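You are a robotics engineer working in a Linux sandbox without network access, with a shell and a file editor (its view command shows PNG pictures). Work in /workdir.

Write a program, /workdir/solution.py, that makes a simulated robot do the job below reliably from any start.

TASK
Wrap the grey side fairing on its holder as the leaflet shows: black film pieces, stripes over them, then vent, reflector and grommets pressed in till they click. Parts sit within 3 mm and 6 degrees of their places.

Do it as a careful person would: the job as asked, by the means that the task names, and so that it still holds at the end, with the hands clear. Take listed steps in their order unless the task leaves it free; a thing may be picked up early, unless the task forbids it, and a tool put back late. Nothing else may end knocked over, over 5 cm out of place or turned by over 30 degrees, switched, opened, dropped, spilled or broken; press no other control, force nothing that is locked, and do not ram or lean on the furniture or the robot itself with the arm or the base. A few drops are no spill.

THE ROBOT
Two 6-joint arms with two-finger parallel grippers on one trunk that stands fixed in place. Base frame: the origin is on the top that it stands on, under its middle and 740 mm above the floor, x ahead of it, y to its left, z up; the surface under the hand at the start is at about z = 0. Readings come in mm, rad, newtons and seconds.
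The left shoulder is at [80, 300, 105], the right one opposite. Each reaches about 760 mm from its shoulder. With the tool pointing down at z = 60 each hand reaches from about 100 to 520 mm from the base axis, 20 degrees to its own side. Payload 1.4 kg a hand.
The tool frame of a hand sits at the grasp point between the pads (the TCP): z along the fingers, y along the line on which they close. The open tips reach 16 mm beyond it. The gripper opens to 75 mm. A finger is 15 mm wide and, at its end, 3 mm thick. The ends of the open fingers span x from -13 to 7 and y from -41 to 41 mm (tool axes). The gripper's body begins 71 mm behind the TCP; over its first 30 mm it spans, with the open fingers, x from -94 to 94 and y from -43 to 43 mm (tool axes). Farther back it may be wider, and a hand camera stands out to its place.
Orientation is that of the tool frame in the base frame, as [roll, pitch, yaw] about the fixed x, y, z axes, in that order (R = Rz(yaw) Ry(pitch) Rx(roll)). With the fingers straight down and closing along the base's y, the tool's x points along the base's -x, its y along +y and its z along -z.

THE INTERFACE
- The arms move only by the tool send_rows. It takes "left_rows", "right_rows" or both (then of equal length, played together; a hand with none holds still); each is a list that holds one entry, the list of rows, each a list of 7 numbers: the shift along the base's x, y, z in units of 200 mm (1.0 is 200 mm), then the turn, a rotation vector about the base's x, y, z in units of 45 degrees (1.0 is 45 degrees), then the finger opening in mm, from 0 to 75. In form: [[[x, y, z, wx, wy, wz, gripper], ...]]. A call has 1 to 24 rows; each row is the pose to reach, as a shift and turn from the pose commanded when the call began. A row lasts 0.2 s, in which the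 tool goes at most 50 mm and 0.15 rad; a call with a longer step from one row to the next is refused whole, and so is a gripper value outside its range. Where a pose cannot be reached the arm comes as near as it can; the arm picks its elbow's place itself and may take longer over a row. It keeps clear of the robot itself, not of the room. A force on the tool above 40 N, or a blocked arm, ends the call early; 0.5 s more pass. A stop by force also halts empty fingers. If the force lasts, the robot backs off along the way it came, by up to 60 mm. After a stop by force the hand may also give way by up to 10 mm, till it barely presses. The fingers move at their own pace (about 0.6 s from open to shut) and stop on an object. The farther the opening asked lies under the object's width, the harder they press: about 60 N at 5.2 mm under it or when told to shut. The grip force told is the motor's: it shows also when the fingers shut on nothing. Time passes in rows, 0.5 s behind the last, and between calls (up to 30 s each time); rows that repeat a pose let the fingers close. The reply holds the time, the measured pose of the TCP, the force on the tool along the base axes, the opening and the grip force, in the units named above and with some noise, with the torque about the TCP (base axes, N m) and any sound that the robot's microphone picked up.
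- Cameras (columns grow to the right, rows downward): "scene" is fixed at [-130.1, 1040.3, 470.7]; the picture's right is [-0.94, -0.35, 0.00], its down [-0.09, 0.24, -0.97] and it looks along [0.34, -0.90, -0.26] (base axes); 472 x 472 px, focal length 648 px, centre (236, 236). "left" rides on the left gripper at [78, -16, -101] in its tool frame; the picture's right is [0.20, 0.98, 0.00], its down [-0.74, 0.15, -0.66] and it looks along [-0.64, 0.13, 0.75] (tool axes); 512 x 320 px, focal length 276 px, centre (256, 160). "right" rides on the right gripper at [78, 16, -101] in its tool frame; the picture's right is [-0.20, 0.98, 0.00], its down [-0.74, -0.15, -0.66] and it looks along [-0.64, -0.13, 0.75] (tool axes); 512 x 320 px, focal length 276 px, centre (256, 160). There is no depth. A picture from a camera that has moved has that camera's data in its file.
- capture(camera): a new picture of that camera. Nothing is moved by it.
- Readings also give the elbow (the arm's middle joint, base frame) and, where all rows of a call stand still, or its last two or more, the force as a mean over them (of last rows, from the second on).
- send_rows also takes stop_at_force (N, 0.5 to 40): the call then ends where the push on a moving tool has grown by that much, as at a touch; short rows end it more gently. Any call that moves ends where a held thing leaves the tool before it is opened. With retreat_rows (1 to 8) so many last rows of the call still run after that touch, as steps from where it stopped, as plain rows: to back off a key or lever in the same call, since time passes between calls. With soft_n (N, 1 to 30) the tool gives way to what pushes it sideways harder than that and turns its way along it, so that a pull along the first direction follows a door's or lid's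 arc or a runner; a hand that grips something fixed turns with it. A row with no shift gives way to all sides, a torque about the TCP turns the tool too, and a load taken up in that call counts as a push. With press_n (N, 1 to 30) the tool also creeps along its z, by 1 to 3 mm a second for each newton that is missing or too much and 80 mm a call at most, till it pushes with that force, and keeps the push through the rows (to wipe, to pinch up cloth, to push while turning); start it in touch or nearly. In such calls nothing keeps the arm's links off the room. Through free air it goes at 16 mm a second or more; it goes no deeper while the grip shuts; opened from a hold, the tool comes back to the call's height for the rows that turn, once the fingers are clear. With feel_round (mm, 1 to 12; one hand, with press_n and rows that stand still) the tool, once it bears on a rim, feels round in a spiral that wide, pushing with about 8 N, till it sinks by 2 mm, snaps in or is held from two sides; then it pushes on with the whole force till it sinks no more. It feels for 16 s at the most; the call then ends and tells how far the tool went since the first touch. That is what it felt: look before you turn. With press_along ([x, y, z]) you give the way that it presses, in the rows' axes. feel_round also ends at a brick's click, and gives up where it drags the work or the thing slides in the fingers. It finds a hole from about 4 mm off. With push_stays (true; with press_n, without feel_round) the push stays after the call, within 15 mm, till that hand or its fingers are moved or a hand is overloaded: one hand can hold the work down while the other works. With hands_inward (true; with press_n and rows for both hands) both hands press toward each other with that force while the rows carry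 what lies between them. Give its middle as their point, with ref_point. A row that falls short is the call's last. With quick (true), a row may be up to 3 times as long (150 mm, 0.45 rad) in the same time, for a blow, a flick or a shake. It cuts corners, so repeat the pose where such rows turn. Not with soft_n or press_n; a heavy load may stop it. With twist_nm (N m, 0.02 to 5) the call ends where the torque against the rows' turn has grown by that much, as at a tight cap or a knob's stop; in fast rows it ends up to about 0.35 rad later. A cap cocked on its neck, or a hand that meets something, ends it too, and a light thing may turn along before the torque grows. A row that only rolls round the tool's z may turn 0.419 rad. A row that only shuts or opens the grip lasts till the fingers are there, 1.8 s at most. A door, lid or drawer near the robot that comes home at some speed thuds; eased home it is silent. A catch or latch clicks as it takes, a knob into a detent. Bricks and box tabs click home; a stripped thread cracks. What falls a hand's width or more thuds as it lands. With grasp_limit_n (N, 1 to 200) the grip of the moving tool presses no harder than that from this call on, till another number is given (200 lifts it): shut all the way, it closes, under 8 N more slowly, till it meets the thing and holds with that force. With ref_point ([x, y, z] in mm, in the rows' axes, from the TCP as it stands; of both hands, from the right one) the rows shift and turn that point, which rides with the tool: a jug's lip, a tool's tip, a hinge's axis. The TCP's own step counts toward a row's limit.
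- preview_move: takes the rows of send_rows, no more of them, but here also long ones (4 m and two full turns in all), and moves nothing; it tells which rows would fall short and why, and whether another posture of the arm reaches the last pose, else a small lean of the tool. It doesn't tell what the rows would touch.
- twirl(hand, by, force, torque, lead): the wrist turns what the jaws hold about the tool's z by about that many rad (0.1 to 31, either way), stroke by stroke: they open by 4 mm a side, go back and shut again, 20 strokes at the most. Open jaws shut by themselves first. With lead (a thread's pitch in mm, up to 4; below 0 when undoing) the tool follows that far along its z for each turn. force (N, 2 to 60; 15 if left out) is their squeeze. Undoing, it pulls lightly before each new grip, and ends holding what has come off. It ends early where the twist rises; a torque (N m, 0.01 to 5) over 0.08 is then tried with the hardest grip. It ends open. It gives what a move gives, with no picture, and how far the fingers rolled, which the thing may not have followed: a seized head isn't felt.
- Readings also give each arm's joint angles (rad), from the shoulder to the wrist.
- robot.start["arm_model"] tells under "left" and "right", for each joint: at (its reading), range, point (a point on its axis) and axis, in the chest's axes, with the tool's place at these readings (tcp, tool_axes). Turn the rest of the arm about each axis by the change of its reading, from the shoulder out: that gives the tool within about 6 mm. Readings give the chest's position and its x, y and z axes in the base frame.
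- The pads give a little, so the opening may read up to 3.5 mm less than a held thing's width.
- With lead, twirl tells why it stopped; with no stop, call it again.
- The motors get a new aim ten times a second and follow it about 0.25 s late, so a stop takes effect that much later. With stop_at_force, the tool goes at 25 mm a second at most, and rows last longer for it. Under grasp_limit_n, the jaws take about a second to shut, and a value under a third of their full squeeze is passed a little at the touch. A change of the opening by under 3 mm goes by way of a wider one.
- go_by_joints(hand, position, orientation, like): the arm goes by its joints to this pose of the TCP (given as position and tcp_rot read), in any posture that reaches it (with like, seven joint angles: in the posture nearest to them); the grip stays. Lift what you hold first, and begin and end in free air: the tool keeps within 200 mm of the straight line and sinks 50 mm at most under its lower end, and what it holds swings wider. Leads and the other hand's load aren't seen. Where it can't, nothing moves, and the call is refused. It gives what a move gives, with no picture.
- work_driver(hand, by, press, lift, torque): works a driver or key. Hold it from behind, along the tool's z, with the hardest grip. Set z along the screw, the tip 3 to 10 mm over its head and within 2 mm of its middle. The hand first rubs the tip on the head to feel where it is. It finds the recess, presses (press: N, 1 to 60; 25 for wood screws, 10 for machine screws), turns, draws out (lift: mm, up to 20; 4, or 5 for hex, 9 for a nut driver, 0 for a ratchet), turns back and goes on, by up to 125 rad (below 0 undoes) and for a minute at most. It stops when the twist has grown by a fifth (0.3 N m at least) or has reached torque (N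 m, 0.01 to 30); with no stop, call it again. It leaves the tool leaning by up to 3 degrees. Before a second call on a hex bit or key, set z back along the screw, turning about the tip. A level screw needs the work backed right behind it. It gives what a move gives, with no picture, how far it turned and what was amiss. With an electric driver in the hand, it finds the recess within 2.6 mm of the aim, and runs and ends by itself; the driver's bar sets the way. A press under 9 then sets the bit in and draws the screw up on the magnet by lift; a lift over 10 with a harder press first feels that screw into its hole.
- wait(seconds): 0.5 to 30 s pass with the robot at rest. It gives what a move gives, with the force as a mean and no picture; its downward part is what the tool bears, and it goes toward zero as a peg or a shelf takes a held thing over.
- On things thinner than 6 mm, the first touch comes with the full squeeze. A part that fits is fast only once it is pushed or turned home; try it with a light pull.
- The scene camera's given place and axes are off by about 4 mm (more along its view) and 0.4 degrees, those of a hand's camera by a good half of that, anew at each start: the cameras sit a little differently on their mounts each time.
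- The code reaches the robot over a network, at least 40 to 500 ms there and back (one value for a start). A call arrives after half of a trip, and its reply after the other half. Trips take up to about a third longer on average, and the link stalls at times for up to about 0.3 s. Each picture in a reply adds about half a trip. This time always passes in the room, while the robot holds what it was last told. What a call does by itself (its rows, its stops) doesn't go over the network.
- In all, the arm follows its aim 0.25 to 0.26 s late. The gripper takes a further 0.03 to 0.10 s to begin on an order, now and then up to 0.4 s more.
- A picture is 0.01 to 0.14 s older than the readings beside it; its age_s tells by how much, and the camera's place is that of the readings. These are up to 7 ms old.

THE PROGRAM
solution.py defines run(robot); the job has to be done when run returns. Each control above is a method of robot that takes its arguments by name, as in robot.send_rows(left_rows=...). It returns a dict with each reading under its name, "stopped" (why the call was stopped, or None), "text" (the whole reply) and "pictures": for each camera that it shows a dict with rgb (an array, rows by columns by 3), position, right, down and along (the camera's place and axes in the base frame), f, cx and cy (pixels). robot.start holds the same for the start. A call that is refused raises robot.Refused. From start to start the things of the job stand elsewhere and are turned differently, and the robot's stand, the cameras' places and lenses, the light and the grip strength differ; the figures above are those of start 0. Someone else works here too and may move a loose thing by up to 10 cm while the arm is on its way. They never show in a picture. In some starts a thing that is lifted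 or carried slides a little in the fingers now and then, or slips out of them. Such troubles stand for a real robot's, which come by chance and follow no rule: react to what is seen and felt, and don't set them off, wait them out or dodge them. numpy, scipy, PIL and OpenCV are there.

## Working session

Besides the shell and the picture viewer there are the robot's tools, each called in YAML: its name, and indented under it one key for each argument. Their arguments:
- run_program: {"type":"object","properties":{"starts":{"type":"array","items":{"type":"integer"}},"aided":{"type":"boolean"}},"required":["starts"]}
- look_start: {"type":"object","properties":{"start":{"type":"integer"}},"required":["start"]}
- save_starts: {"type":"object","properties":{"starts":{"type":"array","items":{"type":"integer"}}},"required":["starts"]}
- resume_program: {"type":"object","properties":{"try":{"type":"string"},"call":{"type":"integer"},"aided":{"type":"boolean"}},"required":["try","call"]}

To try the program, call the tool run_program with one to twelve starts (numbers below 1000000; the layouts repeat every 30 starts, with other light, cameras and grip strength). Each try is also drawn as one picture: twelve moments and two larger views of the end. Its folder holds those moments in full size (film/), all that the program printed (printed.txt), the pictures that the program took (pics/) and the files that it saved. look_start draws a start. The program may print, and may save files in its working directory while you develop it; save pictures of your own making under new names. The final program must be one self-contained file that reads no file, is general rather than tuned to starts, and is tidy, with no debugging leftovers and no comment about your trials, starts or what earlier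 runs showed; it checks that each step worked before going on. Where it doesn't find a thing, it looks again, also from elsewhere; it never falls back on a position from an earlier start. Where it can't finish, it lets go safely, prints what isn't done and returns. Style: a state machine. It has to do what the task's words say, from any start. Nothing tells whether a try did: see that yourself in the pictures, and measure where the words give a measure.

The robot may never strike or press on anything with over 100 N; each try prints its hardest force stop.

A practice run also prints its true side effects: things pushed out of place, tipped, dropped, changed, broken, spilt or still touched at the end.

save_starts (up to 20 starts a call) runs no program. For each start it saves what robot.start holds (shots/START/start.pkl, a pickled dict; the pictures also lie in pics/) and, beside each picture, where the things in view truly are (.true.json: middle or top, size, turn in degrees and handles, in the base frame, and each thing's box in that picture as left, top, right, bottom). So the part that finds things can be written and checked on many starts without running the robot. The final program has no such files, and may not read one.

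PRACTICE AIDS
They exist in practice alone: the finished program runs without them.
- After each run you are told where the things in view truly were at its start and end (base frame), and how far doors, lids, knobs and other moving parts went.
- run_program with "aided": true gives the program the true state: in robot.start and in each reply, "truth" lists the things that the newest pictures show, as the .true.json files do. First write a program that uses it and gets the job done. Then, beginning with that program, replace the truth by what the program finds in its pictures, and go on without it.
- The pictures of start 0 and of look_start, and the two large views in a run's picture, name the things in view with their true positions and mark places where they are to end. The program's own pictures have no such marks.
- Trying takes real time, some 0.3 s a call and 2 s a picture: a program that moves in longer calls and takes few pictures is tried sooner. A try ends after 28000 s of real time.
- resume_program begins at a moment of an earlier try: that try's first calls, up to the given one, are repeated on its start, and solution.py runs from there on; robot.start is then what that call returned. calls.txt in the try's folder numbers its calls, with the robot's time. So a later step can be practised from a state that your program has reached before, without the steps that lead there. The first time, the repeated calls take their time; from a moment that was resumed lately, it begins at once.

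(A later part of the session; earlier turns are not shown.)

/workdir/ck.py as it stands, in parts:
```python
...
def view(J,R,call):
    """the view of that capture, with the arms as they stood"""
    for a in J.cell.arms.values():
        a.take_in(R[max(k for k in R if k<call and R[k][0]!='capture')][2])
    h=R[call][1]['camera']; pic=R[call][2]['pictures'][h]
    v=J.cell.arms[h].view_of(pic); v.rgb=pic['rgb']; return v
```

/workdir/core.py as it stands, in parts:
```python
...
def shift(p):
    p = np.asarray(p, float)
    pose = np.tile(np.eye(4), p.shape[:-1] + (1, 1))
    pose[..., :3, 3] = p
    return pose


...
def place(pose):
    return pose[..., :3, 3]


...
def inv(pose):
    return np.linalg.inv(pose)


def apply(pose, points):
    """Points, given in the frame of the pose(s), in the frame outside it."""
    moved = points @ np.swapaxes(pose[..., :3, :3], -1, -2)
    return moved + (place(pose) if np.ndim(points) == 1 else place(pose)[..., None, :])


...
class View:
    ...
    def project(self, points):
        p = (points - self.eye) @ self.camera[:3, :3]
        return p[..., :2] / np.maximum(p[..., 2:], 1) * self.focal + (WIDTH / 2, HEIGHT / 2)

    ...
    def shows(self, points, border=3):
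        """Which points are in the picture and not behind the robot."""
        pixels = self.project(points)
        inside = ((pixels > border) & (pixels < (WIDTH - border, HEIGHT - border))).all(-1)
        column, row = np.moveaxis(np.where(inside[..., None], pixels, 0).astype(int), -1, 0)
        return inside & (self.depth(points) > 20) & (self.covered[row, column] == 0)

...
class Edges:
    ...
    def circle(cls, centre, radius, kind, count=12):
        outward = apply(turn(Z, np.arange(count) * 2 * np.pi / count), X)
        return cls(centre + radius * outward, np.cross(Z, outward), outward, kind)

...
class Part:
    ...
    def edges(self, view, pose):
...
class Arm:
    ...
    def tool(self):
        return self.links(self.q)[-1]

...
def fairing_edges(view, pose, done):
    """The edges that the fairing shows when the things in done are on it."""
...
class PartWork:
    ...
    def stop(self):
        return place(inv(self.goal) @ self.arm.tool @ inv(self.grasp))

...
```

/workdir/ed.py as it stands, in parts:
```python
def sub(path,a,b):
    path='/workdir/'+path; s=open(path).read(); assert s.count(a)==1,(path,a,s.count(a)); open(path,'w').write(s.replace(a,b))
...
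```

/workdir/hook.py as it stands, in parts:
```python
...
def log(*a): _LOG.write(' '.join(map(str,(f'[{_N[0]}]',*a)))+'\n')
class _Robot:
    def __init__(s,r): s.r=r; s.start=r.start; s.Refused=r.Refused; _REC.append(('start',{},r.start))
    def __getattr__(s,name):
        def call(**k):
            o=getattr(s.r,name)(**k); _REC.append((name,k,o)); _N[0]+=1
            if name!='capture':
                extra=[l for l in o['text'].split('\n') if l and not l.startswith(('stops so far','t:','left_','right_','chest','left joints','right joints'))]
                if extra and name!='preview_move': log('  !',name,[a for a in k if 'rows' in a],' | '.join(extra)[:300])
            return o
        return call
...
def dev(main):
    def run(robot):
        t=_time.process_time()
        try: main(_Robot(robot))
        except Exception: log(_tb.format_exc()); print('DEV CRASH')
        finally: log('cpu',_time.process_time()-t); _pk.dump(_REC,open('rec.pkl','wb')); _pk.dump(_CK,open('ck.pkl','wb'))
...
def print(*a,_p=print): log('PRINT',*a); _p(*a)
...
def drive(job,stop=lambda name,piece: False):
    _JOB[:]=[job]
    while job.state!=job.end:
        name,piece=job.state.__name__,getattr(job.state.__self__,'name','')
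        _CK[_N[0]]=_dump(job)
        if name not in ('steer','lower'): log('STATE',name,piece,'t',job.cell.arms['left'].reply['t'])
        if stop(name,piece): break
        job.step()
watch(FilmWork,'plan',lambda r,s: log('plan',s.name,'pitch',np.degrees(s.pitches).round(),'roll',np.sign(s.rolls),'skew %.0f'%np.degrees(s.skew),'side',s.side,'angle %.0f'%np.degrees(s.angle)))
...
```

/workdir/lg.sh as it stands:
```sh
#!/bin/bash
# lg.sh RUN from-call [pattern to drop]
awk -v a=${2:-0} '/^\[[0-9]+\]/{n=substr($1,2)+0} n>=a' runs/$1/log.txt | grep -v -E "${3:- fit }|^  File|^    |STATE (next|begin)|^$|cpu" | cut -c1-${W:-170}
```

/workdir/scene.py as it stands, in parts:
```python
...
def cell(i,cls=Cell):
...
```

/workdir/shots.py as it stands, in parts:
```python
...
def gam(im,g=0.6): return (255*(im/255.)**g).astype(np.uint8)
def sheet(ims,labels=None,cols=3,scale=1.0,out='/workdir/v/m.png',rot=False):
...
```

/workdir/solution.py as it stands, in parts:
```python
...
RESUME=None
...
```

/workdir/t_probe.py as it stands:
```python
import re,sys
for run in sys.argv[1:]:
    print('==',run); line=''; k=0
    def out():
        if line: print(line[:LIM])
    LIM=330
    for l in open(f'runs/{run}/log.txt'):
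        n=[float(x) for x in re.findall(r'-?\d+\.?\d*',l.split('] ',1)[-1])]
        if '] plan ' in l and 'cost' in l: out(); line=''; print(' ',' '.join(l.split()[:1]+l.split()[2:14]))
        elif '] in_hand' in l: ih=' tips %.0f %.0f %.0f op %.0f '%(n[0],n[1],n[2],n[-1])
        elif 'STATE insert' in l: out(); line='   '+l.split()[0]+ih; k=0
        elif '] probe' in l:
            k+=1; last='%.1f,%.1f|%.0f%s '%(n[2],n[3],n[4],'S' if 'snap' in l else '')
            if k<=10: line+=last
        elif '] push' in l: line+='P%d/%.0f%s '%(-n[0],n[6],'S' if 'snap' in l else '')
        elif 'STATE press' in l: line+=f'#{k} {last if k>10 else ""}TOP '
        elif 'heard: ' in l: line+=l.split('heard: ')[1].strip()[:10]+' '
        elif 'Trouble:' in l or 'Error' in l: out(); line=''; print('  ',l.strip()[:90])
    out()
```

```bash
cd /workdir && ls -la runs/061_start*/rec.pkl; python3 t_probe.py 061_start13 061_start7 061_start1 061_start2 061_start4 061_start21 061_start24 061_start29 | cut -c1-330; cat ck.py sh.py
```

```text
-rw-r--r-- 1 agent agent  58021846 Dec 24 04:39 runs/061_start1/rec.pkl
-rw-r--r-- 1 agent agent  43196885 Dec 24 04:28 runs/061_start13/rec.pkl
-rw-r--r-- 1 agent agent  21648410 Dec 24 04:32 runs/061_start2/rec.pkl
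-rw-r--r-- 1 agent agent 114293571 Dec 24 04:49 runs/061_start21/rec.pkl
-rw-r--r-- 1 agent agent  31463860 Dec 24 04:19 runs/061_start24/rec.pkl
-rw-r--r-- 1 agent agent 200717340 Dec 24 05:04 runs/061_start29/rec.pkl
-rw-r--r-- 1 agent agent  22906014 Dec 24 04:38 runs/061_start4/rec.pkl
-rw-r--r-- 1 agent agent  36575202 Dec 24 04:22 runs/061_start7/rec.pkl
== 061_start13
  [152] vent left vent cost 11.0 lean 0 roll -12 op 38 pick
   [164] tips 20 1 3 op 17 -0.3,1.6|7 0.1,1.1|7 -0.1,0.8|7 0.6,0.3|7 0.1,0.7|7 -0.3,0.3|7 0.2,0.3|7 -1.8,-1.9|10 0.8,-4.6|10 0.9,-3.1|10 #17 -1.2,2.3|4 TOP snap 
  [201] reflector left reflector cost 0.4 lean -20 roll 0 op 39 pick
   [211] tips -1 -0 2 op 23 -0.4,0.8|6 1.3,0.9|6 -0.9,-0.5|5 2.0,-0.2|6 -0.7,-0.8|5 2.7,-2.2|5 -1.1,-1.4|5 1.5,-1.9|6 -0.1,2.6|5 -2.9,1.0|5 #43 5.9,1.5|1 TOP snap P4/8S 
  [273] grommet right grommet 2 cost 0.1 lean -10 roll 0 op 34
   [285] tips -0 -0 -0 op 17 0.1,0.6|1 #1 TOP snap P2/9S 
  [305] grommet left grommet 3 cost 0.0 lean 0 roll 0 op 34
   [313] tips 0 2 2 op 18 0.0,0.1|1 #1 TOP snap P2/7S 
  [333] grommet left grommet 1 cost 0.1 lean -10 roll 0 op 33
   [343] tips 1 0 2 op 18 snap 0.0,0.3|0S 
== 061_start7
  [70] vent right vent cost 0.0 lean 0 roll 0 op 38 pick
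   [79] tips 0 -0 5 op 14 -2.2,2.4|-0 #1 TOP snap P4/6S 
  [99] reflector right reflector cost 0.6 lean 0 roll 0 op 39 pick
   [111] tips -1 -2 1 op 22 -1.1,0.4|1 -0.8,1.2|1 #2 TOP snap P4/9S 
  [134] grommet right grommet 2 cost 0.3 lean 10 roll 0 op 33
   [146] tips 0 -1 2 op 18 -1.4,0.4|-1 #1 TOP snap 
  [163] grommet right grommet 3 cost 0.0 lean 0 roll 0 op 33
   [172] tips -0 0 1 op 17 -1.3,-0.8|0 #1 TOP snap P2/9S 
  [232] grommet right grommet 1 cost 0.0 lean 0 roll 0 op 33
   [244] tips -3 -0 2 op 18 -1.0,-0.4|6 -0.5,1.1|0 #2 TOP snap 
== 061_start1
  [63] vent left vent cost 1.4 lean 10 roll 0 op 38 pick
   [77] tips 1 -1 1 op 24 -1.4,0.7|2 0.4,-0.4|2 0.2,0.5|2 -0.9,-1.1|2 1.5,1.2|2 1.3,-1.0|2 -0.7,2.2|2 0.4,-2.2|2 -2.9,-0.3|2 2.2,-0.8|2 #17 -0.1,3.9|0 TOP P4/13 P7/13 P9/12 P12/12 P4/15 P7/14 P9/14 P12/14 P4/11 P7/11 P9/10 P12/10 P8/13 P12/12 P16/11 P20/11 P8/14 P12/14 P16/13 snap P20/7S 
  [164] reflector right reflector cost 0.1 lean -10 roll 0 op 39 pick
   [174] tips 0 -0 0 op 23 -0.1,-0.3|1 #1 TOP snap P4/9S 
  [197] grommet right grommet 2 cost 0.0 lean 0 roll 0 op 34
   [206] tips -1 1 2 op 18 0.0,-0.1|7 -1.8,1.0|7 3.1,0.1|1 #3 TOP snap 
  [227] grommet right grommet 3 cost 0.4 lean -20 roll 0 op 34
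   [239] tips -0 -1 -0 op 18 -1.3,0.7|6 1.4,0.7|2 #2 TOP P2/9 snap P3/8S 
  [272] grommet left None cost 1.8 lean -110 roll 0 op 34 pick
   [276] PRINT Trouble: the grommet is no longer where it was
  [356] grommet left None cost 0.7 lean -100 roll 0 op 33 pick
  [380] grommet left None cost 2.2 lean -130 roll 0 op 34 pick
  [404] grommet left None cost 1.5 lean -120 roll 0 op 34 pick
  [427] grommet right None cost 3.3 lean -100 roll 0 op 33 pick
   [430] PRINT Trouble: the grommet is no longer where it was
  [437] grommet right grommet 1 cost 0.1 lean -10 roll 0 op 34
   [448] tips -0 0 2 op 20 -0.9,1.5|4 0.4,-0.3|4 -0.9,-0.9|3 1.8,1.7|3 0.8,-0.8|3 -2.5,-0.4|4 0.7,1.5|4 -0.8,-3.5|3 3.2,-0.4|3 -1.6,1.5|3 
   [497] PRINT Trouble: the grommet does not find its hole
   [499] tips -1 0 2 op 20 0.4,0.9|3 -2.2,-1.5|2 0.5,-0.7|3 -0.3,1.5|4 -1.1,-0.8|3 1.6,-0.3|3 -2.5,1.4|3 0.1,-1.7|3 1.3,2.2|3 -0.7,-1.0|3 
   [548] PRINT Trouble: the grommet does not find its hole
   [550] tips -0 0 2 op 20 -1.2,1.1|2 1.7,-1.8|2 -0.2,0.9|2 0.6,-2.2|2 -0.7,1.6|2 0.4,-1.3|2 0.8,1.1|2 -1.4,-2.0|2 0.9,0.8|2 0.3,-0.9|2 #30 -2.7,-3.1|1 TOP P2/9 P3/6 P5/-4 P6/-9 snap P4/6S 
== 061_start2
  [70] vent left vent cost 4.2 lean -10 roll -12 op 38 pick
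   [75] PRINT Trouble: a pose is out of reach of the left arm
  [83] vent left vent cost 4.5 lean -20 roll -12 op 38 pick
   [96] tips 1 0 7 op 13 5.1,1.7|7 3.6,0.7|6 1.2,0.6|6 0.5,0.1|6 0.1,0.3|6 -0.8,-1.1|6 -1.7,1.6|6 0.3,-1.2|6 -2.8,-0.1|6 -0.1,1.6|6 
   [145] PRINT Trouble: the vent does not find its hole
   [147] tips 1 0 7 op 13 2.4,-0.2|5 2.6,-0.6|6 1.4,0.0|5 0.5,-0.0|5 -1.0,0.3|5 -0.5,-1.0|5 0.2,-0.2|5 -0.1,3.1|6 -1.8,2.4|6 1.5,0.1|6 
   [195] PRINT Trouble: the vent does not find its hole
   [197] tips 1 0 7 op 13 2.2,1.3|6 1.5,-0.9|6 0.8,-0.7|6 -1.1,1.4|6 -0.3,-0.7|6 0.8,-0.4|6 0.6,2.2|6 -2.6,1.3|6 -1.0,0.5|6 -0.3,-2.1|5 
   [245] PRINT Trouble: the vent does not find its hole
   [247] tips 1 0 7 op 13 1.4,0.8|6 0.8,-1.0|6 0.5,1.2|6 -0.3,1.3|6 0.8,-2.5|6 -1.4,0.1|6 0.4,-2.0|6 -0.7,-1.9|6 2.0,-2.0|6 -3.9,3.4|7 #29 -3.4,-2.2|3 TOP P4/9 P7/9 P9/8 P12/8 P4/7 P7/7 P9/6 P12/6 P4/11 P7/11 P9/10 P12/10 P8/9 P12/8 P16/7 P20/6 P8/7 P12/6 P16/5 P20/5 P8/11 P12/10 P16/9 P20/9 
   [340] PRINT Trouble: the vent does not click
== 061_start4
  [66] vent left vent cost 4.7 lean -10 roll -12 op 38 pick
   [75] tips -2 -1 9 op 15 2.0,2.7|3 0.7,0.3|5 -1.1,-0.6|5 -1.3,1.9|4 1.3,-1.1|4 -1.3,0.9|4 0.4,-2.2|5 0.2,3.4|4 2.7,-0.4|5 -0.4,2.3|4 
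   [123] PRINT Trouble: the vent does not find its hole
   [125] tips -2 -1 9 op 14 0.8,1.9|5 1.1,1.6|5 0.4,-0.9|5 -1.7,-0.0|5 -0.1,0.8|5 2.2,-1.2|5 -1.4,-0.9|5 -2.4,2.4|5 1.8,-1.2|5 -0.9,-1.8|5 #24 1.0,4.5|1 TOP snap P4/5S 
  [168] reflector right reflector cost 0.4 lean -20 roll 0 op 39 pick
   [181] tips -1 1 2 op 21 0.7,0.1|4 -1.6,0.0|4 0.7,-0.8|4 -0.6,1.9|4 -0.1,-1.3|4 0.8,1.7|4 1.4,-0.2|4 -1.6,-1.0|4 -1.8,0.9|4 2.0,-3.4|4 
   [229] PRINT Trouble: the reflector does not find its hole
   [231] tips -1 1 2 op 21 0.6,0.7|4 -1.2,-0.3|4 1.6,-1.3|4 -1.3,-0.6|4 -1.1,2.1|4 1.0,-1.9|4 2.0,0.1|4 0.2,1.9|4 0.6,-1.3|4 -3.1,1.2|4 
   [280] PRINT Trouble: the reflector does not find its hole
   [282] tips -1 1 2 op 21 -0.6,0.9|4 1.4,0.0|4 -0.9,0.1|4 0.4,-1.6|4 0.8,2.5|4 -0.9,-1.9|4 0.9,1.0|4 -4.2,-0.5|5 -0.4,1.1|4 2.5,-2.2|5 
   [330] PRINT Trouble: the reflector does not find its hole
   [332] tips -1 1 2 op 21 -0.2,1.1|4 0.2,-0.0|4 -0.5,0.3|4 0.4,-1.2|4 -2.2,-1.0|4 2.8,0.2|4 1.2,1.3|4 -2.3,1.7|4 -0.3,-1.4|4 1.7,-2.2|4 
   [380] PRINT Trouble: the reflector does not find its hole
   [382] tips -1 1 2 op 21 -0.5,-0.5|4 1.4,1.6|4 0.2,-0.5|4 -1.7,1.9|4 0.7,1.4|4 1.9,-0.9|4 -3.6,-0.5|4 0.9,-2.0|4 -3.0,1.1|4 -0.4,-2.5|4 
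   [431] PRINT Trouble: the reflector does not find its hole
== 061_start21
  [69] vent left vent cost 0.4 lean -10 roll 0 op 38 pick
   [80] PRINT Trouble: the vent was not taken
  [87] vent left vent cost 0.4 lean -20 roll 0 op 38 pick
   [104] tips 2 -2 9 op 23 1.0,-0.5|2 0.3,-0.3|2 0.3,0.8|2 -0.0,1.5|3 0.3,0.6|3 -1.1,0.3|3 -2.7,-2.1|6 -0.6,-2.1|6 3.7,1.8|3 -3.2,-2.5|6 
   [153] PRINT Trouble: the vent does not find its hole
   [155] tips 3 -2 11 op 15 1.6,-0.3|4 0.9,-0.2|3 -1.1,-0.2|3 0.7,2.3|1 #4 TOP P4/5 P7/4 P9/4 P12/3 P4/7 P7/6 P9/6 P12/5 P4/4 P7/2 P9/2 P12/1 P8/4 snap P12/0S 
  [211] reflector right None cost 2.9 lean 20 roll 0 op 39 pick
   [214] PRINT Trouble: the reflector is no longer where it was
  [220] reflector right None cost 3.7 lean 20 roll 0 op 39 pick
   [223] PRINT Trouble: the reflector is no longer where it was
  [485] reflector right None cost 2.1 lean 20 roll 0 op 39 pick
   [488] PRINT Trouble: the reflector is no longer where it was
  [494] reflector right None cost 2.3 lean 30 roll 0 op 39 pick
  [689] reflector right None cost 1.1 lean -130 roll 0 op 39 pick
   [692] PRINT Trouble: the reflector is no longer where it was
  [740] reflector right None cost 3.9 lean -130 roll 0 op 32 pick
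   [743] PRINT Trouble: the reflector is no longer where it was
== 061_start24
  [87] vent right vent cost 0.0 lean 0 roll 0 op 38 pick
   [98] tips 1 -0 2 op 23 -1.5,0.3|5 0.9,0.2|5 -0.8,-2.2|5 0.5,0.3|5 1.4,-2.2|5 -1.2,2.2|5 0.5,-1.8|5 -0.4,1.7|5 -1.1,-1.6|-0 #9 TOP snap 
  [125] reflector right None cost 1.4 lean 10 roll 0 op 39 pick
   [128] PRINT Trouble: the reflector is no longer where it was
  [134] reflector right None cost 0.8 lean 20 roll 0 op 39 pick
   [139] PRINT Trouble: the reflector is no longer where it was
  [145] reflector right None cost 1.4 lean 10 roll 0 op 39 pick
   [148] PRINT Trouble: the reflector is no longer where it was
  [154] reflector right None cost 1.3 lean 10 roll 0 op 39 pick
   [157] PRINT Trouble: the reflector is no longer where it was
  [163] reflector left None cost 0.9 lean 20 roll 0 op 39 pick
   [167] PRINT Trouble: the reflector is no longer where it was
== 061_start29
  [92] vent left vent cost 0.5 lean -20 roll 0 op 38 pick
   [103] tips 1 0 6 op 20 1.2,-1.3|3 -0.9,-1.1|2 0.3,2.0|8 -0.1,-1.2|3 #4 TOP P4/9 P7/8 P9/8 P12/7 P4/7 P7/6 P9/5 P12/4 P4/11 P7/10 P9/9 P12/9 P8/8 P12/7 P16/6 P20/4 P8/5 P12/5 P16/3 P20/2 P8/10 P12/9 P16/8 P20/5 
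   [173] PRINT Trouble: the vent does not click
  [173] vent right vent cost 0.0 lean 0 roll 0 op 38 pick
   [187] tips 1 -2 7 op 20 0.4,-1.1|-1 #1 TOP P4/3 P7/-7 P9/-7 P12/-7 P4/-5 P7/-7 P9/-7 P12/-8 P4/7 P7/7 P9/7 P12/6 P8/-7 P12/-7 P16/-8 P20/-8 P8/-7 P12/-8 P16/-8 P20/-8 P8/-7 P12/-7 P16/-8 P20/-8 
   [248] PRINT Trouble: the vent does not click
  [248] vent right vent cost 0.0 lean 0 roll 0 op 38 pick
   [251] PRINT Trouble: the vent is no longer where it was
   [724] PRINT Trouble: no loose vent is to be seen
   [1210] PRINT Trouble: no loose vent is to be seen
"""load(RUN) -> (namespace, {call: job loader}, rec)"""
import pickle,io,runpy,os,sys,numpy as np,core
from sh import rec
class FR:
    class Refused(Exception): pass
def job(run,call):
    ck=pickle.load(open(f'/workdir/runs/{run}/ck.pkl','rb')); call=max(k for k in ck if k<=call)
    class U(pickle.Unpickler):
        def persistent_load(s,p): return FR() if p=='robot' else FR.Refused if p[0]=='refused' else core.FILMS[p[1]] if p[0]=='film' else core.PARTS[p[1]] if p[0]=='part' else getattr(core,p[1])
    J=U(io.BytesIO(ck[call])).load()
    if not hasattr(J,'work'): J.work=J.queue[0] if J.queue else None
    return J
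def view(J,R,call):
    """the view of that capture, with the arms as they stood"""
    for a in J.cell.arms.values():
        a.take_in(R[max(k for k in R if k<call and R[k][0]!='capture')][2])
    h=R[call][1]['camera']; pic=R[call][2]['pictures'][h]
    v=J.cell.arms[h].view_of(pic); v.rgb=pic['rgb']; return v
"""sh.py RUN call call ... : sheet of the captures at those log call numbers (rotated 180)"""
import pickle,sys,numpy as np,argparse,re
from shots import sheet,gam
def rec(run):
    r=pickle.load(open(f'/workdir/runs/{run}/rec.pkl','rb')); m=re.search(r"RESUME=\(.*, (\d+)\)",open(f'/workdir/runs/{run}/solution.py').read())
    off=int(m.group(1)) if m else 0
    return {i+off:x for i,x in enumerate(r)}
if __name__=='__main__':
    a=argparse.ArgumentParser(); a.add_argument('run'); a.add_argument('sel',nargs='*'); a.add_argument('-c',type=int,default=3); a.add_argument('-s',type=float,default=1); a.add_argument('-g',type=float,default=0.7); a=a.parse_args()
    R=rec(a.run); idx=[]
    for x in a.sel: idx+=[i for i in range(*map(int,x.split(':'))) if i in R] if ':' in x else [int(x)]
    idx=[i for i in idx if R[i][0]=='capture']
    sheet([gam(next(iter(R[i][2]['pictures'].values()))['rgb'],a.g) for i in idx],[f"{i} {R[i][1]['camera']}" for i in idx],a.c,a.s,rot=True)
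```

```bash
cd /workdir && python3 - <<'E'
from ed import sub
sub('hook.py',"""        def call(**k):
            o=getattr""","""        def call(**k):
            if _time.time()-_T0>LIMITS[0]*60 or _N[0]-(RESUME[1] if RESUME else 0)>LIMITS[1]: raise _Timeout()
            o=getattr""")
sub('hook.py',"class _Robot:","_T0=_time.time(); LIMITS=[30,600]\nclass _Timeout(BaseException): pass\nclass _Robot:")
sub('hook.py',"        except Exception: log(","        except _Timeout: log('WATCHDOG'); print('DEV WATCHDOG')\n        except Exception: log(")
sub('hook.py',"        if stop(name,piece): break","        if stop(name,piece): break\n        if _time.time()-_T0>LIMITS[0]*60: raise _Timeout()")
E
cat t_pg.py; cat build.py; sed -n '/^class Fit/,$p' src/c_see.py; grep -n "def fairing_edges" -A32 src/d_things.py; grep -n -E "^(SLOT|REFLECTOR_HOLE|LUG_HOLES)" -A1 src/d_things.py
```

```text
import sys,ck,core,cv2,numpy as np
from core import *
from shots import sheet,gam
ims=[];names=[]
for s in sys.argv[1:]:
    run,call=s.split(':'); call=int(call); J=ck.job(run,call); R=ck.rec(run); w=J.work; v=ck.view(J,R,call)
    im=np.ascontiguousarray(cv2.resize(gam(v.rgb,0.6),None,fx=2,fy=2))
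    e=w.part.edges(v,w.pose)
    for p in v.project(apply(w.pose,e.points)): cv2.circle(im,tuple((2*p).astype(int).tolist()),1,(0,255,0),-1)
    ims.append(np.ascontiguousarray(im[::-1,::-1])); names.append(s)
sheet(ims,names,1,1)
"""build.py [final | dev x_foo.py [RUN CALL]]"""
import glob,sys
src=''.join(open(f).read() for f in sorted(glob.glob('/workdir/src/*.py'))).rstrip()+'\n'
open('/workdir/core.py','w').write(src)
a=sys.argv
if len(a)>1:
    res=f'RESUME={(a[3],int(a[4])) if len(a)>4 else None}\n'
    open('/workdir/solution.py','w').write(src if a[1]=='final' else src+'\n\n'+res+open('/workdir/hook.py').read()+'\n'+open(a[2]).read())
class Fit:
    """Fits a model's pose to the edges in some views.

    edges_in(view, pose) gives the edges, in the model's frame, that the view should show. spread is
    how far the pose may stray from the first guess (shift and turn, model axes), and reaches are
    the search widths in pixels, one for each round.
    """

    def __init__(self, views, edges_in, pose, spread, reaches):
        self.pose, prior = pose, np.diag(1 / np.square(spread))
        for reach in reaches:
            rows = [self._measure(view, edges_in(view, self.pose), reach) for view in views]
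            slopes, misses, found = (np.concatenate(column) for column in zip(*rows))
            step, self.info, self.found = best_step(slopes, misses, found, reach, prior, step_of(inv(pose) @ self.pose))
            self.pose = self.pose @ nudge(step)
        self.seen = len(found)
        self.share = self.found / max(self.seen, 1)

    def _measure(self, view, edges, reach):
        edges = edges[view.shows(apply(self.pose, edges.points))]
        if not len(edges):
            return np.zeros((0, 6)), np.zeros(0), np.zeros(0, bool)
        placed = edges.at(self.pose)
        normal, misses, found = search_edges(view, placed, reach)
        pixels = view.project(placed.points)
        slope = np.stack([((view.project(placed.points + 0.1 * axis) - pixels) * normal).sum(1) / 0.1
                          for axis in self.pose[:3, :3].T], 1)
        return np.c_[slope, np.cross(edges.points, slope)], misses, found


def match_plan(view, z, low, high, evidence, pattern, headings, cell=4.0):
    """Finds a pattern on the level z within an area: its best pose and how well it matches.

    evidence(light, warm, red) rates the picture's colours; pattern holds (polygon, weight) pairs,
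    each drawn over the ones before it.
    """
    x, y = np.meshgrid(np.arange(low[0], high[0], cell), np.arange(low[1], high[1], cell))
    points = np.dstack([x, y, np.full(x.shape, z)])
    plan = (evidence(*view.colours(view.project(points))) * view.shows(points)).astype(np.float32)
    half = int(max(norm(polygon[:, :2]).max() for polygon, _ in pattern) / cell) + 1
    best = (None, -np.inf)
    for heading in headings:
        kernel = np.zeros((2 * half + 1,) * 2, np.float32)
        for polygon, weight in pattern:
            fill(kernel, apply(turn(Z, heading), polygon)[:, :2] / cell + half + 0.5, weight)
        score = cv2.filter2D(plan, -1, kernel / abs(kernel).sum(), borderType=cv2.BORDER_CONSTANT)
        spot = np.unravel_index(score.argmax(), score.shape)
        if score[spot] > best[1]:
            best = shift(points[spot] * (1, 1, 0)) @ turn(Z, heading), score[spot]
    return best


13:SLOT = np.array([(-50.4, -3.2, 42), (7.5, -7.2, 42), (7.5, 12.7, 42), (-50.4, 8.7, 42)])
14:REFLECTOR_HOLE = vec(27.35, 2.77, 42)
15:LUG_HOLES = np.array([(29.4, 68.3, 24.1), (122.05, 10.5, 24.1), (-52.4, -68.0, 24.1)])
16-TRAY = np.array([(-1, -1, 0), (1, -1, 0), (1, 1, 0), (-1, 1, 0)]) * (148, 94, 0) + (0, 0, 20)
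```

```bash
cd /workdir && W=200 ./lg.sh 061_start4 160 "xxxx" | head -40; cat runs/061_start4/printed.txt | tail -5; ls runs/061_start4
```

```text
[162] STATE check vent t 434.7
[168]    fit fit_jointly 68/72 [-0.17 -0.15  1.28 -0.   -0.    0.  ]
[168]    fit fit_jointly 73/74 [-0.14 -0.3   1.2   0.   -0.    0.  ]
[168]    fit fit_jointly 139/146 [ 0.02 -0.05  0.01 -0.48 -0.37  1.45]
[168]    fit fit_jointly 67/72 [-0.01 -0.02 -0.03 -0.   -0.    0.  ]
[168]    fit fit_jointly 73/74 [ 0.01 -0.01  0.    0.   -0.    0.  ]
[168]    fit fit_jointly 141/146 [ 0.01 -0.02 -0.01 -0.24 -0.11  1.31]
[168]    fit fit_jointly 50/71 [-0.66  1.46 -2.27  0.   -0.   -0.  ]
[168]    fit fit_jointly 46/74 [-0.59 -0.71 -1.25  0.   -0.    0.  ]
[168]    fit fit_jointly 138/145 [  1.69   0.15   0.64   1.36 -14.5    1.28]
[168]    fit fit_jointly 66/71 [ 0.5  -0.73  1.29 -0.   -0.    0.  ]
[168]    fit fit_jointly 74/74 [ 0.3   0.5   0.97 -0.   -0.   -0.  ]
[168]    fit fit_jointly 141/146 [ 0.21 -0.04  0.01 -0.4  -1.82  0.55]
[168]    fit fit_jointly 41/75 [-0.84 -0.13  0.81  0.   -0.   -0.  ]
[168]    fit fit_jointly 48/72 [-0.4  -0.04 -0.28 -0.   -0.    0.  ]
[168]    fit fit_jointly 137/146 [  1.65   0.03   1.     2.01 -17.25   0.05]
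[168]    fit fit_jointly 67/72 [ 0.41  0.34 -0.9  -0.   -0.    0.  ]
[168]    fit fit_jointly 74/74 [ 0.04  0.19  0.24 -0.   -0.   -0.  ]
[168]    fit fit_jointly 139/145 [ 0.05 -0.06 -0.02 -0.63 -0.51  1.11]
[168]    fit fit_jointly 46/72 [-1.28  0.02 -1.75  0.   -0.   -0.  ]
[168]    fit fit_jointly 39/74 [-0.83 -0.23  0.41 -0.   -0.    0.  ]
[168]    fit fit_jointly 139/145 [  1.49   0.2    0.77  -0.23 -16.01  -0.15]
[168]    fit fit_jointly 66/71 [ 0.71 -0.2   1.2   0.   -0.    0.  ]
[168]    fit fit_jointly 74/74 [ 0.07 -0.03 -0.12 -0.   -0.   -0.  ]
[168]    fit fit_jointly 139/145 [ 0.05 -0.01 -0.01 -0.07 -0.5   0.29]
[168]    fit fit_jointly 27/70 [ 0.18  1.53 -2.72  0.   -0.   -0.  ]
[168]    fit fit_jointly 38/73 [ 0.63 -2.04 -3.47  0.   -0.    0.  ]
[168]    fit fit_jointly 123/143 [  2.8    0.22   0.87   1.29 -29.39  -0.33]
[168]    fit fit_jointly 61/70 [ 0.69 -0.62  1.24 -0.   -0.    0.  ]
[168]    fit fit_jointly 74/76 [ 0.79  1.38  2.91  0.   -0.   -0.  ]
[168]    fit fit_jointly 140/147 [ 0.55  0.    0.07 -0.12 -4.31  0.59]
[168]    fit fit_jointly 26/74 [ 0.28  0.53 -0.83 -0.   -0.   -0.  ]
[168]    fit fit_jointly 34/67 [-0.69 -0.88 -6.45  0.   -0.    0.  ]
[168]    fit fit_jointly 109/144 [  3.11   0.67   0.57   4.91 -27.71  -1.8 ]
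[168]    fit fit_jointly 61/72 [-0.24  0.5  -0.64 -0.   -0.    0.  ]
[168]    fit fit_jointly 69/74 [ 2.11  0.63  3.58 -0.   -0.    0.  ]
[168]    fit fit_jointly 138/144 [ 0.78 -0.17  0.14 -1.52 -6.12  0.47]
[168] examine reflector [284. 159.  11.] (array([281.5, 157.9,   6.5]), 'tilt 1')
[168] STATE approach reflector t 445.0
[168] plan reflector right reflector cost 0.4 lean -20 roll 0 op 39 pick z [-0.18  0.28 -0.94] x [ 0.51 -0.79 -0.33] place z [ 0.01  0.34 -0.94] x [-0.03 -0.94 -0.34] [323. -77.  42.]
Trouble: the reflector does not find its hole
Trouble: the reflector does not find its hole
Trouble: the reflector does not find its hole
Trouble: the reflector does not find its hole
Amiss: the reflector is not done; the grommet is not done; the grommet is not done; the grommet is not done
calls.txt
ck.pkl
film
film.png
log.txt
pics
printed.txt
rec.pkl
solution.py
```

```bash
cd /workdir && cat > t_pb.py <<'E'
"""t_pb.py run:call ... overlay of part (in hand) and fairing edges on the bring picture"""
import sys,ck,core,cv2,numpy as np
from core import *
from shots import sheet,gam
np.set_printoptions(precision=1,suppress=True)
ims=[];names=[]
for s in sys.argv[1:]:
    run,call=s.split(':'); call=int(call); J=ck.job(run,call); R=ck.rec(run); w=J.work; v=ck.view(J,R,call)
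    im=np.ascontiguousarray(cv2.resize(gam(v.rgb,0.6),None,fx=3,fy=3,interpolation=cv2.INTER_CUBIC))
    P=v.tool@inv(w.grasp); e=w.part.edges(v,P)
    for p in v.project(apply(P,e.points)): cv2.circle(im,tuple((3*p).astype(int).tolist()),1,(0,255,0),-1)
    F=w.goal@inv(inv(J.cell.fairing)@w.goal); at=w.part.places[w.hole]
    F=shift(place(w.goal)-apply(J.cell.fairing,at))@J.cell.fairing
    e=fairing_edges(v,F,J.cell.done); e=e[v.shows(apply(F,e.points))]
    for p in v.project(apply(F,e.points)): cv2.circle(im,tuple((3*p).astype(int).tolist()),2,(255,0,0),-1)
    c=(3*v.project(place(P))).astype(int); x=np.clip(c[0]-400,0,1536-800); y=np.clip(c[1]-300,0,960-600)
    ims.append(np.ascontiguousarray(im[y:y+600,x:x+800][::-1,::-1])); names.append(s[9:])
    print(s,'goal-map',place(w.goal)-apply(J.cell.fairing,at))
sheet(ims,names,2,1)
E
python3 t_pb.py 061_start4:181 061_start4:231 061_start13:211 061_start1:448; grep -E "fit (bring|fit_part)" runs/061_start4/log.txt | sed -n 1,20p | cut -c1-100; grep -n "def fairing_edges" -A32 src/*.py | cut -d- -f3- | cut -c1-160
```

```text
061_start4:181 goal-map [ 0.8 -0.6 -0.1]
061_start4:231 goal-map [ 1.2 -0.3 -0.1]
061_start13:211 goal-map [-0.5  0.7  0.6]
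061_start1:448 goal-map [1.2 1.4 1.1]
[69]    fit fit_part 96/111 [ 1.19 -0.13 -2.52  0.54 -0.45 -0.26]
[75]    fit fit_part 46/63 [ 3.26  0.28 -2.23 -4.87 -1.06 -1.95]
[75]    fit bring 114/136 [ 0.33 -0.33 -0.18 -0.01  0.03 -0.17]
[125]    fit fit_part 34/65 [-1.21 -0.66  1.26  0.42 -0.27  2.3 ]
[125]    fit bring 138/157 [ 0.28 -1.07 -0.5  -0.02  0.06 -0.16]
[172]    fit fit_part 56/74 [-0.24  4.03 -0.08  1.12  0.39  0.  ]
[174]    fit fit_part 57/73 [ 1.38 -1.02 -0.46  0.39  0.4  -0.01]
[181]    fit fit_part 16/49 [-1.44 -2.52 -1.87 -0.58 -1.52 -0.  ]
[181]    fit bring 103/144 [ 0.45  0.89 -0.05  0.11  0.14  0.12]
[231]    fit fit_part 11/41 [-1.18 -0.86 -0.46 -1.12  0.17 -0.01]
[231]    fit bring 103/146 [-0.36  0.29  0.03  0.1   0.17  0.28]
[282]    fit fit_part 18/45 [-2.48 -1.67 -1.83  1.16 -0.42  0.  ]
[282]    fit bring 119/154 [-0.79 -0.27 -0.16  0.08  0.15  0.34]
[332]    fit fit_part 13/42 [-1.3  -0.98 -0.37  2.76  0.55  0.02]
[332]    fit bring 104/147 [0.27 1.09 0.25 0.1  0.12 0.1 ]
[382]    fit fit_part 17/46 [-1.92 -2.25 -1.29  0.15 -1.35 -0.01]
[382]    fit bring 108/150 [-0.32  0.38  0.32  0.06  0.14  0.21]
[433]    fit fit_part 11/42 [ 2.16  1.55  0.63 -0.66 -1.47  0.01]
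src/f_find.py:21:def fairing_edges(view, pose, done):
    """The edges that the fairing shows when the things in done are on it."""
    eye = apply(inv(pose), view.eye)
    rim, foot = Edges.polygon(RIM, GREY, 4), Edges.polygon(FOOT, GREY, 4)
    several = [rim[rim.facing(eye) < 0], foot[foot.facing(eye) > 0.1]]
    wrapped = {film.facet for film in FILMS if film.name in done}
    for name, facet in FACETS.items():
        if name not in wrapped:
            several.append(Edges.line(facet[-1], facet[0], CREASE, 4))
            if not wrapped:
                several.append(Edges.line(facet[0], facet[1], CREASE, 4))
    for film in FILMS[:4]:
        if film.name in done:
            edges = Edges.polygon(film.outline, DARK, 4).at(done[film.name])
            several.append(edges[edges.points[:, 2] > 41])
    openings = [Edges.circle(hole, 5.4, WOODEN) for k, hole in enumerate(LUG_HOLES) if f'grommet {k + 1}' not in done]
    if 'vent' not in done:
        openings += [Edges.polygon(SLOT, DARK, 3), Edges.circle(REFLECTOR_HOLE, 3.3, DARK)]
    edges = Edges.join(several + [e[e.facing(eye) > -0.1] for e in openings])
    return edges[~FAIRING.hides(edges.points, eye)]


def fit_fairing(view, guess, done, spread=FREE, reaches=(10, 7, 5, 3, 2, 2)):
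    """The fairing's pose in the view, or None."""
    fit = Fit([view], lambda v, pose: fairing_edges(v, pose, done), guess, spread, reaches)
    return fit if fit.found >= 45 and fit.share > 0.62 else None


def spot_fairing(view, low, high):
    """Looks for the grey fairing on its wooden holder in this area."""
    pose, score = match_plan(view, 28, low, high, lambda light, warm, red: 1 - 2 * step_up(warm, 0.22, 0.15),
                             [(TRAY * 1.1, -0.6), (FOOT, 1)], deg(np.arange(-120, -59, 5)))
    return fit_fairing(view, pose, (), reaches=(16, 12, 10, 7, 5, 3, 2, 2)) if score > 0.3 else None
```

View /workdir/v/m.png

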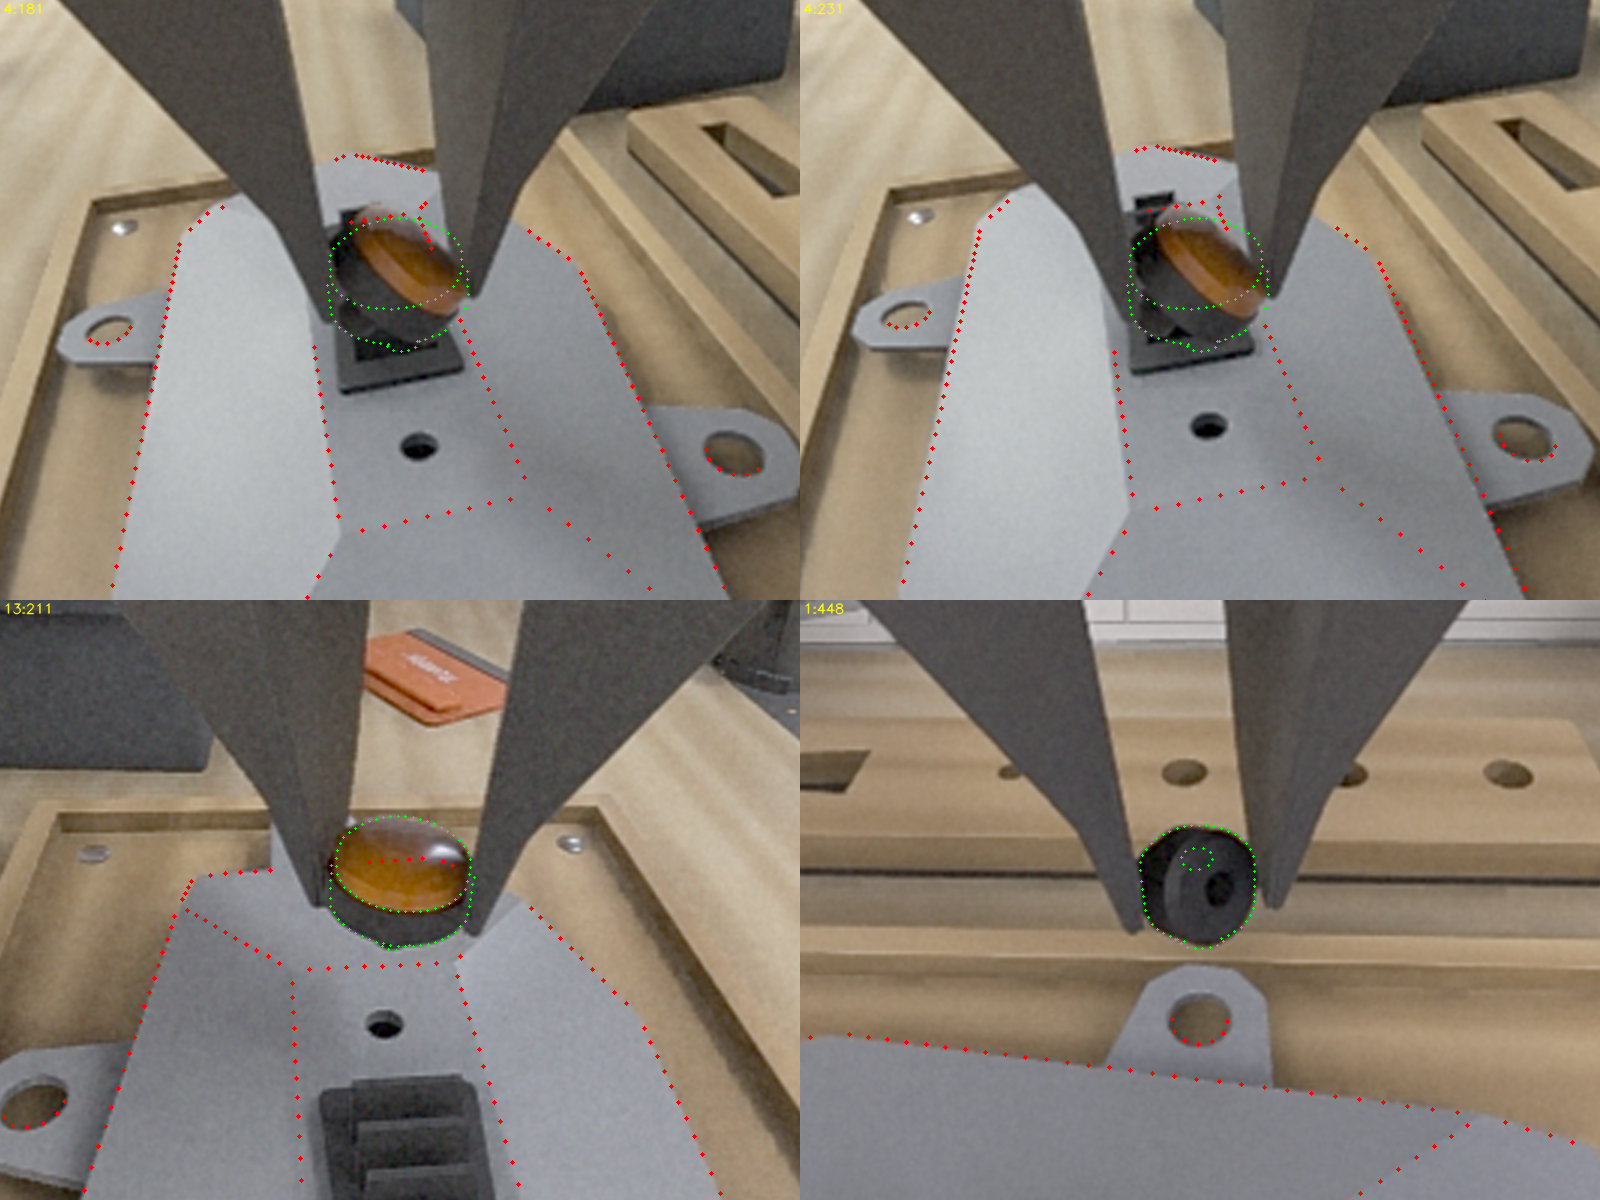

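```bash
cd /workdir && sed -i 's/sheet(ims,names,2,1)/sheet(ims,names,3,0.66)/' t_pb.py && python3 t_pb.py 061_start2:96 061_start4:75 061_start21:104 061_start29:103 061_start1:77 061_start24:98 061_start13:164 061_start7:79 061_start21:155 >/dev/null; grep -n -E "^(FINGER|GRIPPER_BODY|TIP_TO_TCP)" -A3 src/b_arm.py | cut -c1-170; grep -n "def gripper_balls" -A22 src/b_arm.py | cut -c1-170
```

```text
9:TIP_TO_TCP = shift([0, 0, -16])
10-LINK_MASSES = ((1, 1.4, (0, 0, 132)), (2, 1.0, (-30, 0, 122)), (3, 0.45, (0, 0, 37)),
11-               (4, 0.4, (0, 0, 0)), (5, 0.7, (15, 0, 70)))
12-# Balls (link, x, y, z, radius) that cover the arm behind the gripper.
--
19:FINGER = np.array([(0, -6, 5.6, 0.2, 3.1), (-21.3, -24, 5.7, 0.4, 5.4), (-51, -51, 6.3, 2.4, 16.7),
20-                   (-61, -66, 6, 2, 25), (-68, -90, 6, 0, 28), (-82, -93, 6, 0, 28)])
21:GRIPPER_BODY = ((-93, -44, -102), (5, 44, -80))
22-
23-
24-def shoulder(hand):
77:def gripper_balls(hand, opening):
78-    """Balls (x, y, z, radius; tool frame) on the gripper, with more room the farther from the tips."""
79-    balls = []
80-    for z in (0, -4, -9, -16, -25, -36, -48, -60, -68, -80):
81-        x0, x1, y0, y1 = (np.interp(-z, -FINGER[:, 0], column) for column in FINGER.T[1:])
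82-        for x in np.linspace(x0, x1, 2 + int((x1 - x0) / 24)):
83-            balls += [(x, sign * (opening / 2 + y), z, -0.07 * z) for sign in (1, -1) for y in (y0, y1)]
84-    balls += [(x, y, -92, 16) for x in (-86, -57, -29, 0) for y in (-36, 0, 36)]
85-    side = SIDE[hand]
86-    return np.array(balls + [(81, -16 * side, -122, 24), (45, -12 * side, -126, 14), (10, -6 * side, -128, 14)])
87-
88-
89-def gripper_bulk(hand, opening):
90-    """Coarser balls on the gripper, as wide as the robot's guard against meeting itself takes it."""
91-    return np.array([(-48, 0, -72, 73), (81, -17 * SIDE[hand], -126, 34), (35, -10 * SIDE[hand], -126, 16)]
92-                    + [(x, sign * opening / 2, z, r) for x, z, r in ((0, -6, 5), (-8, -22, 15)) for sign in (1, -1)])
93-
94-
```

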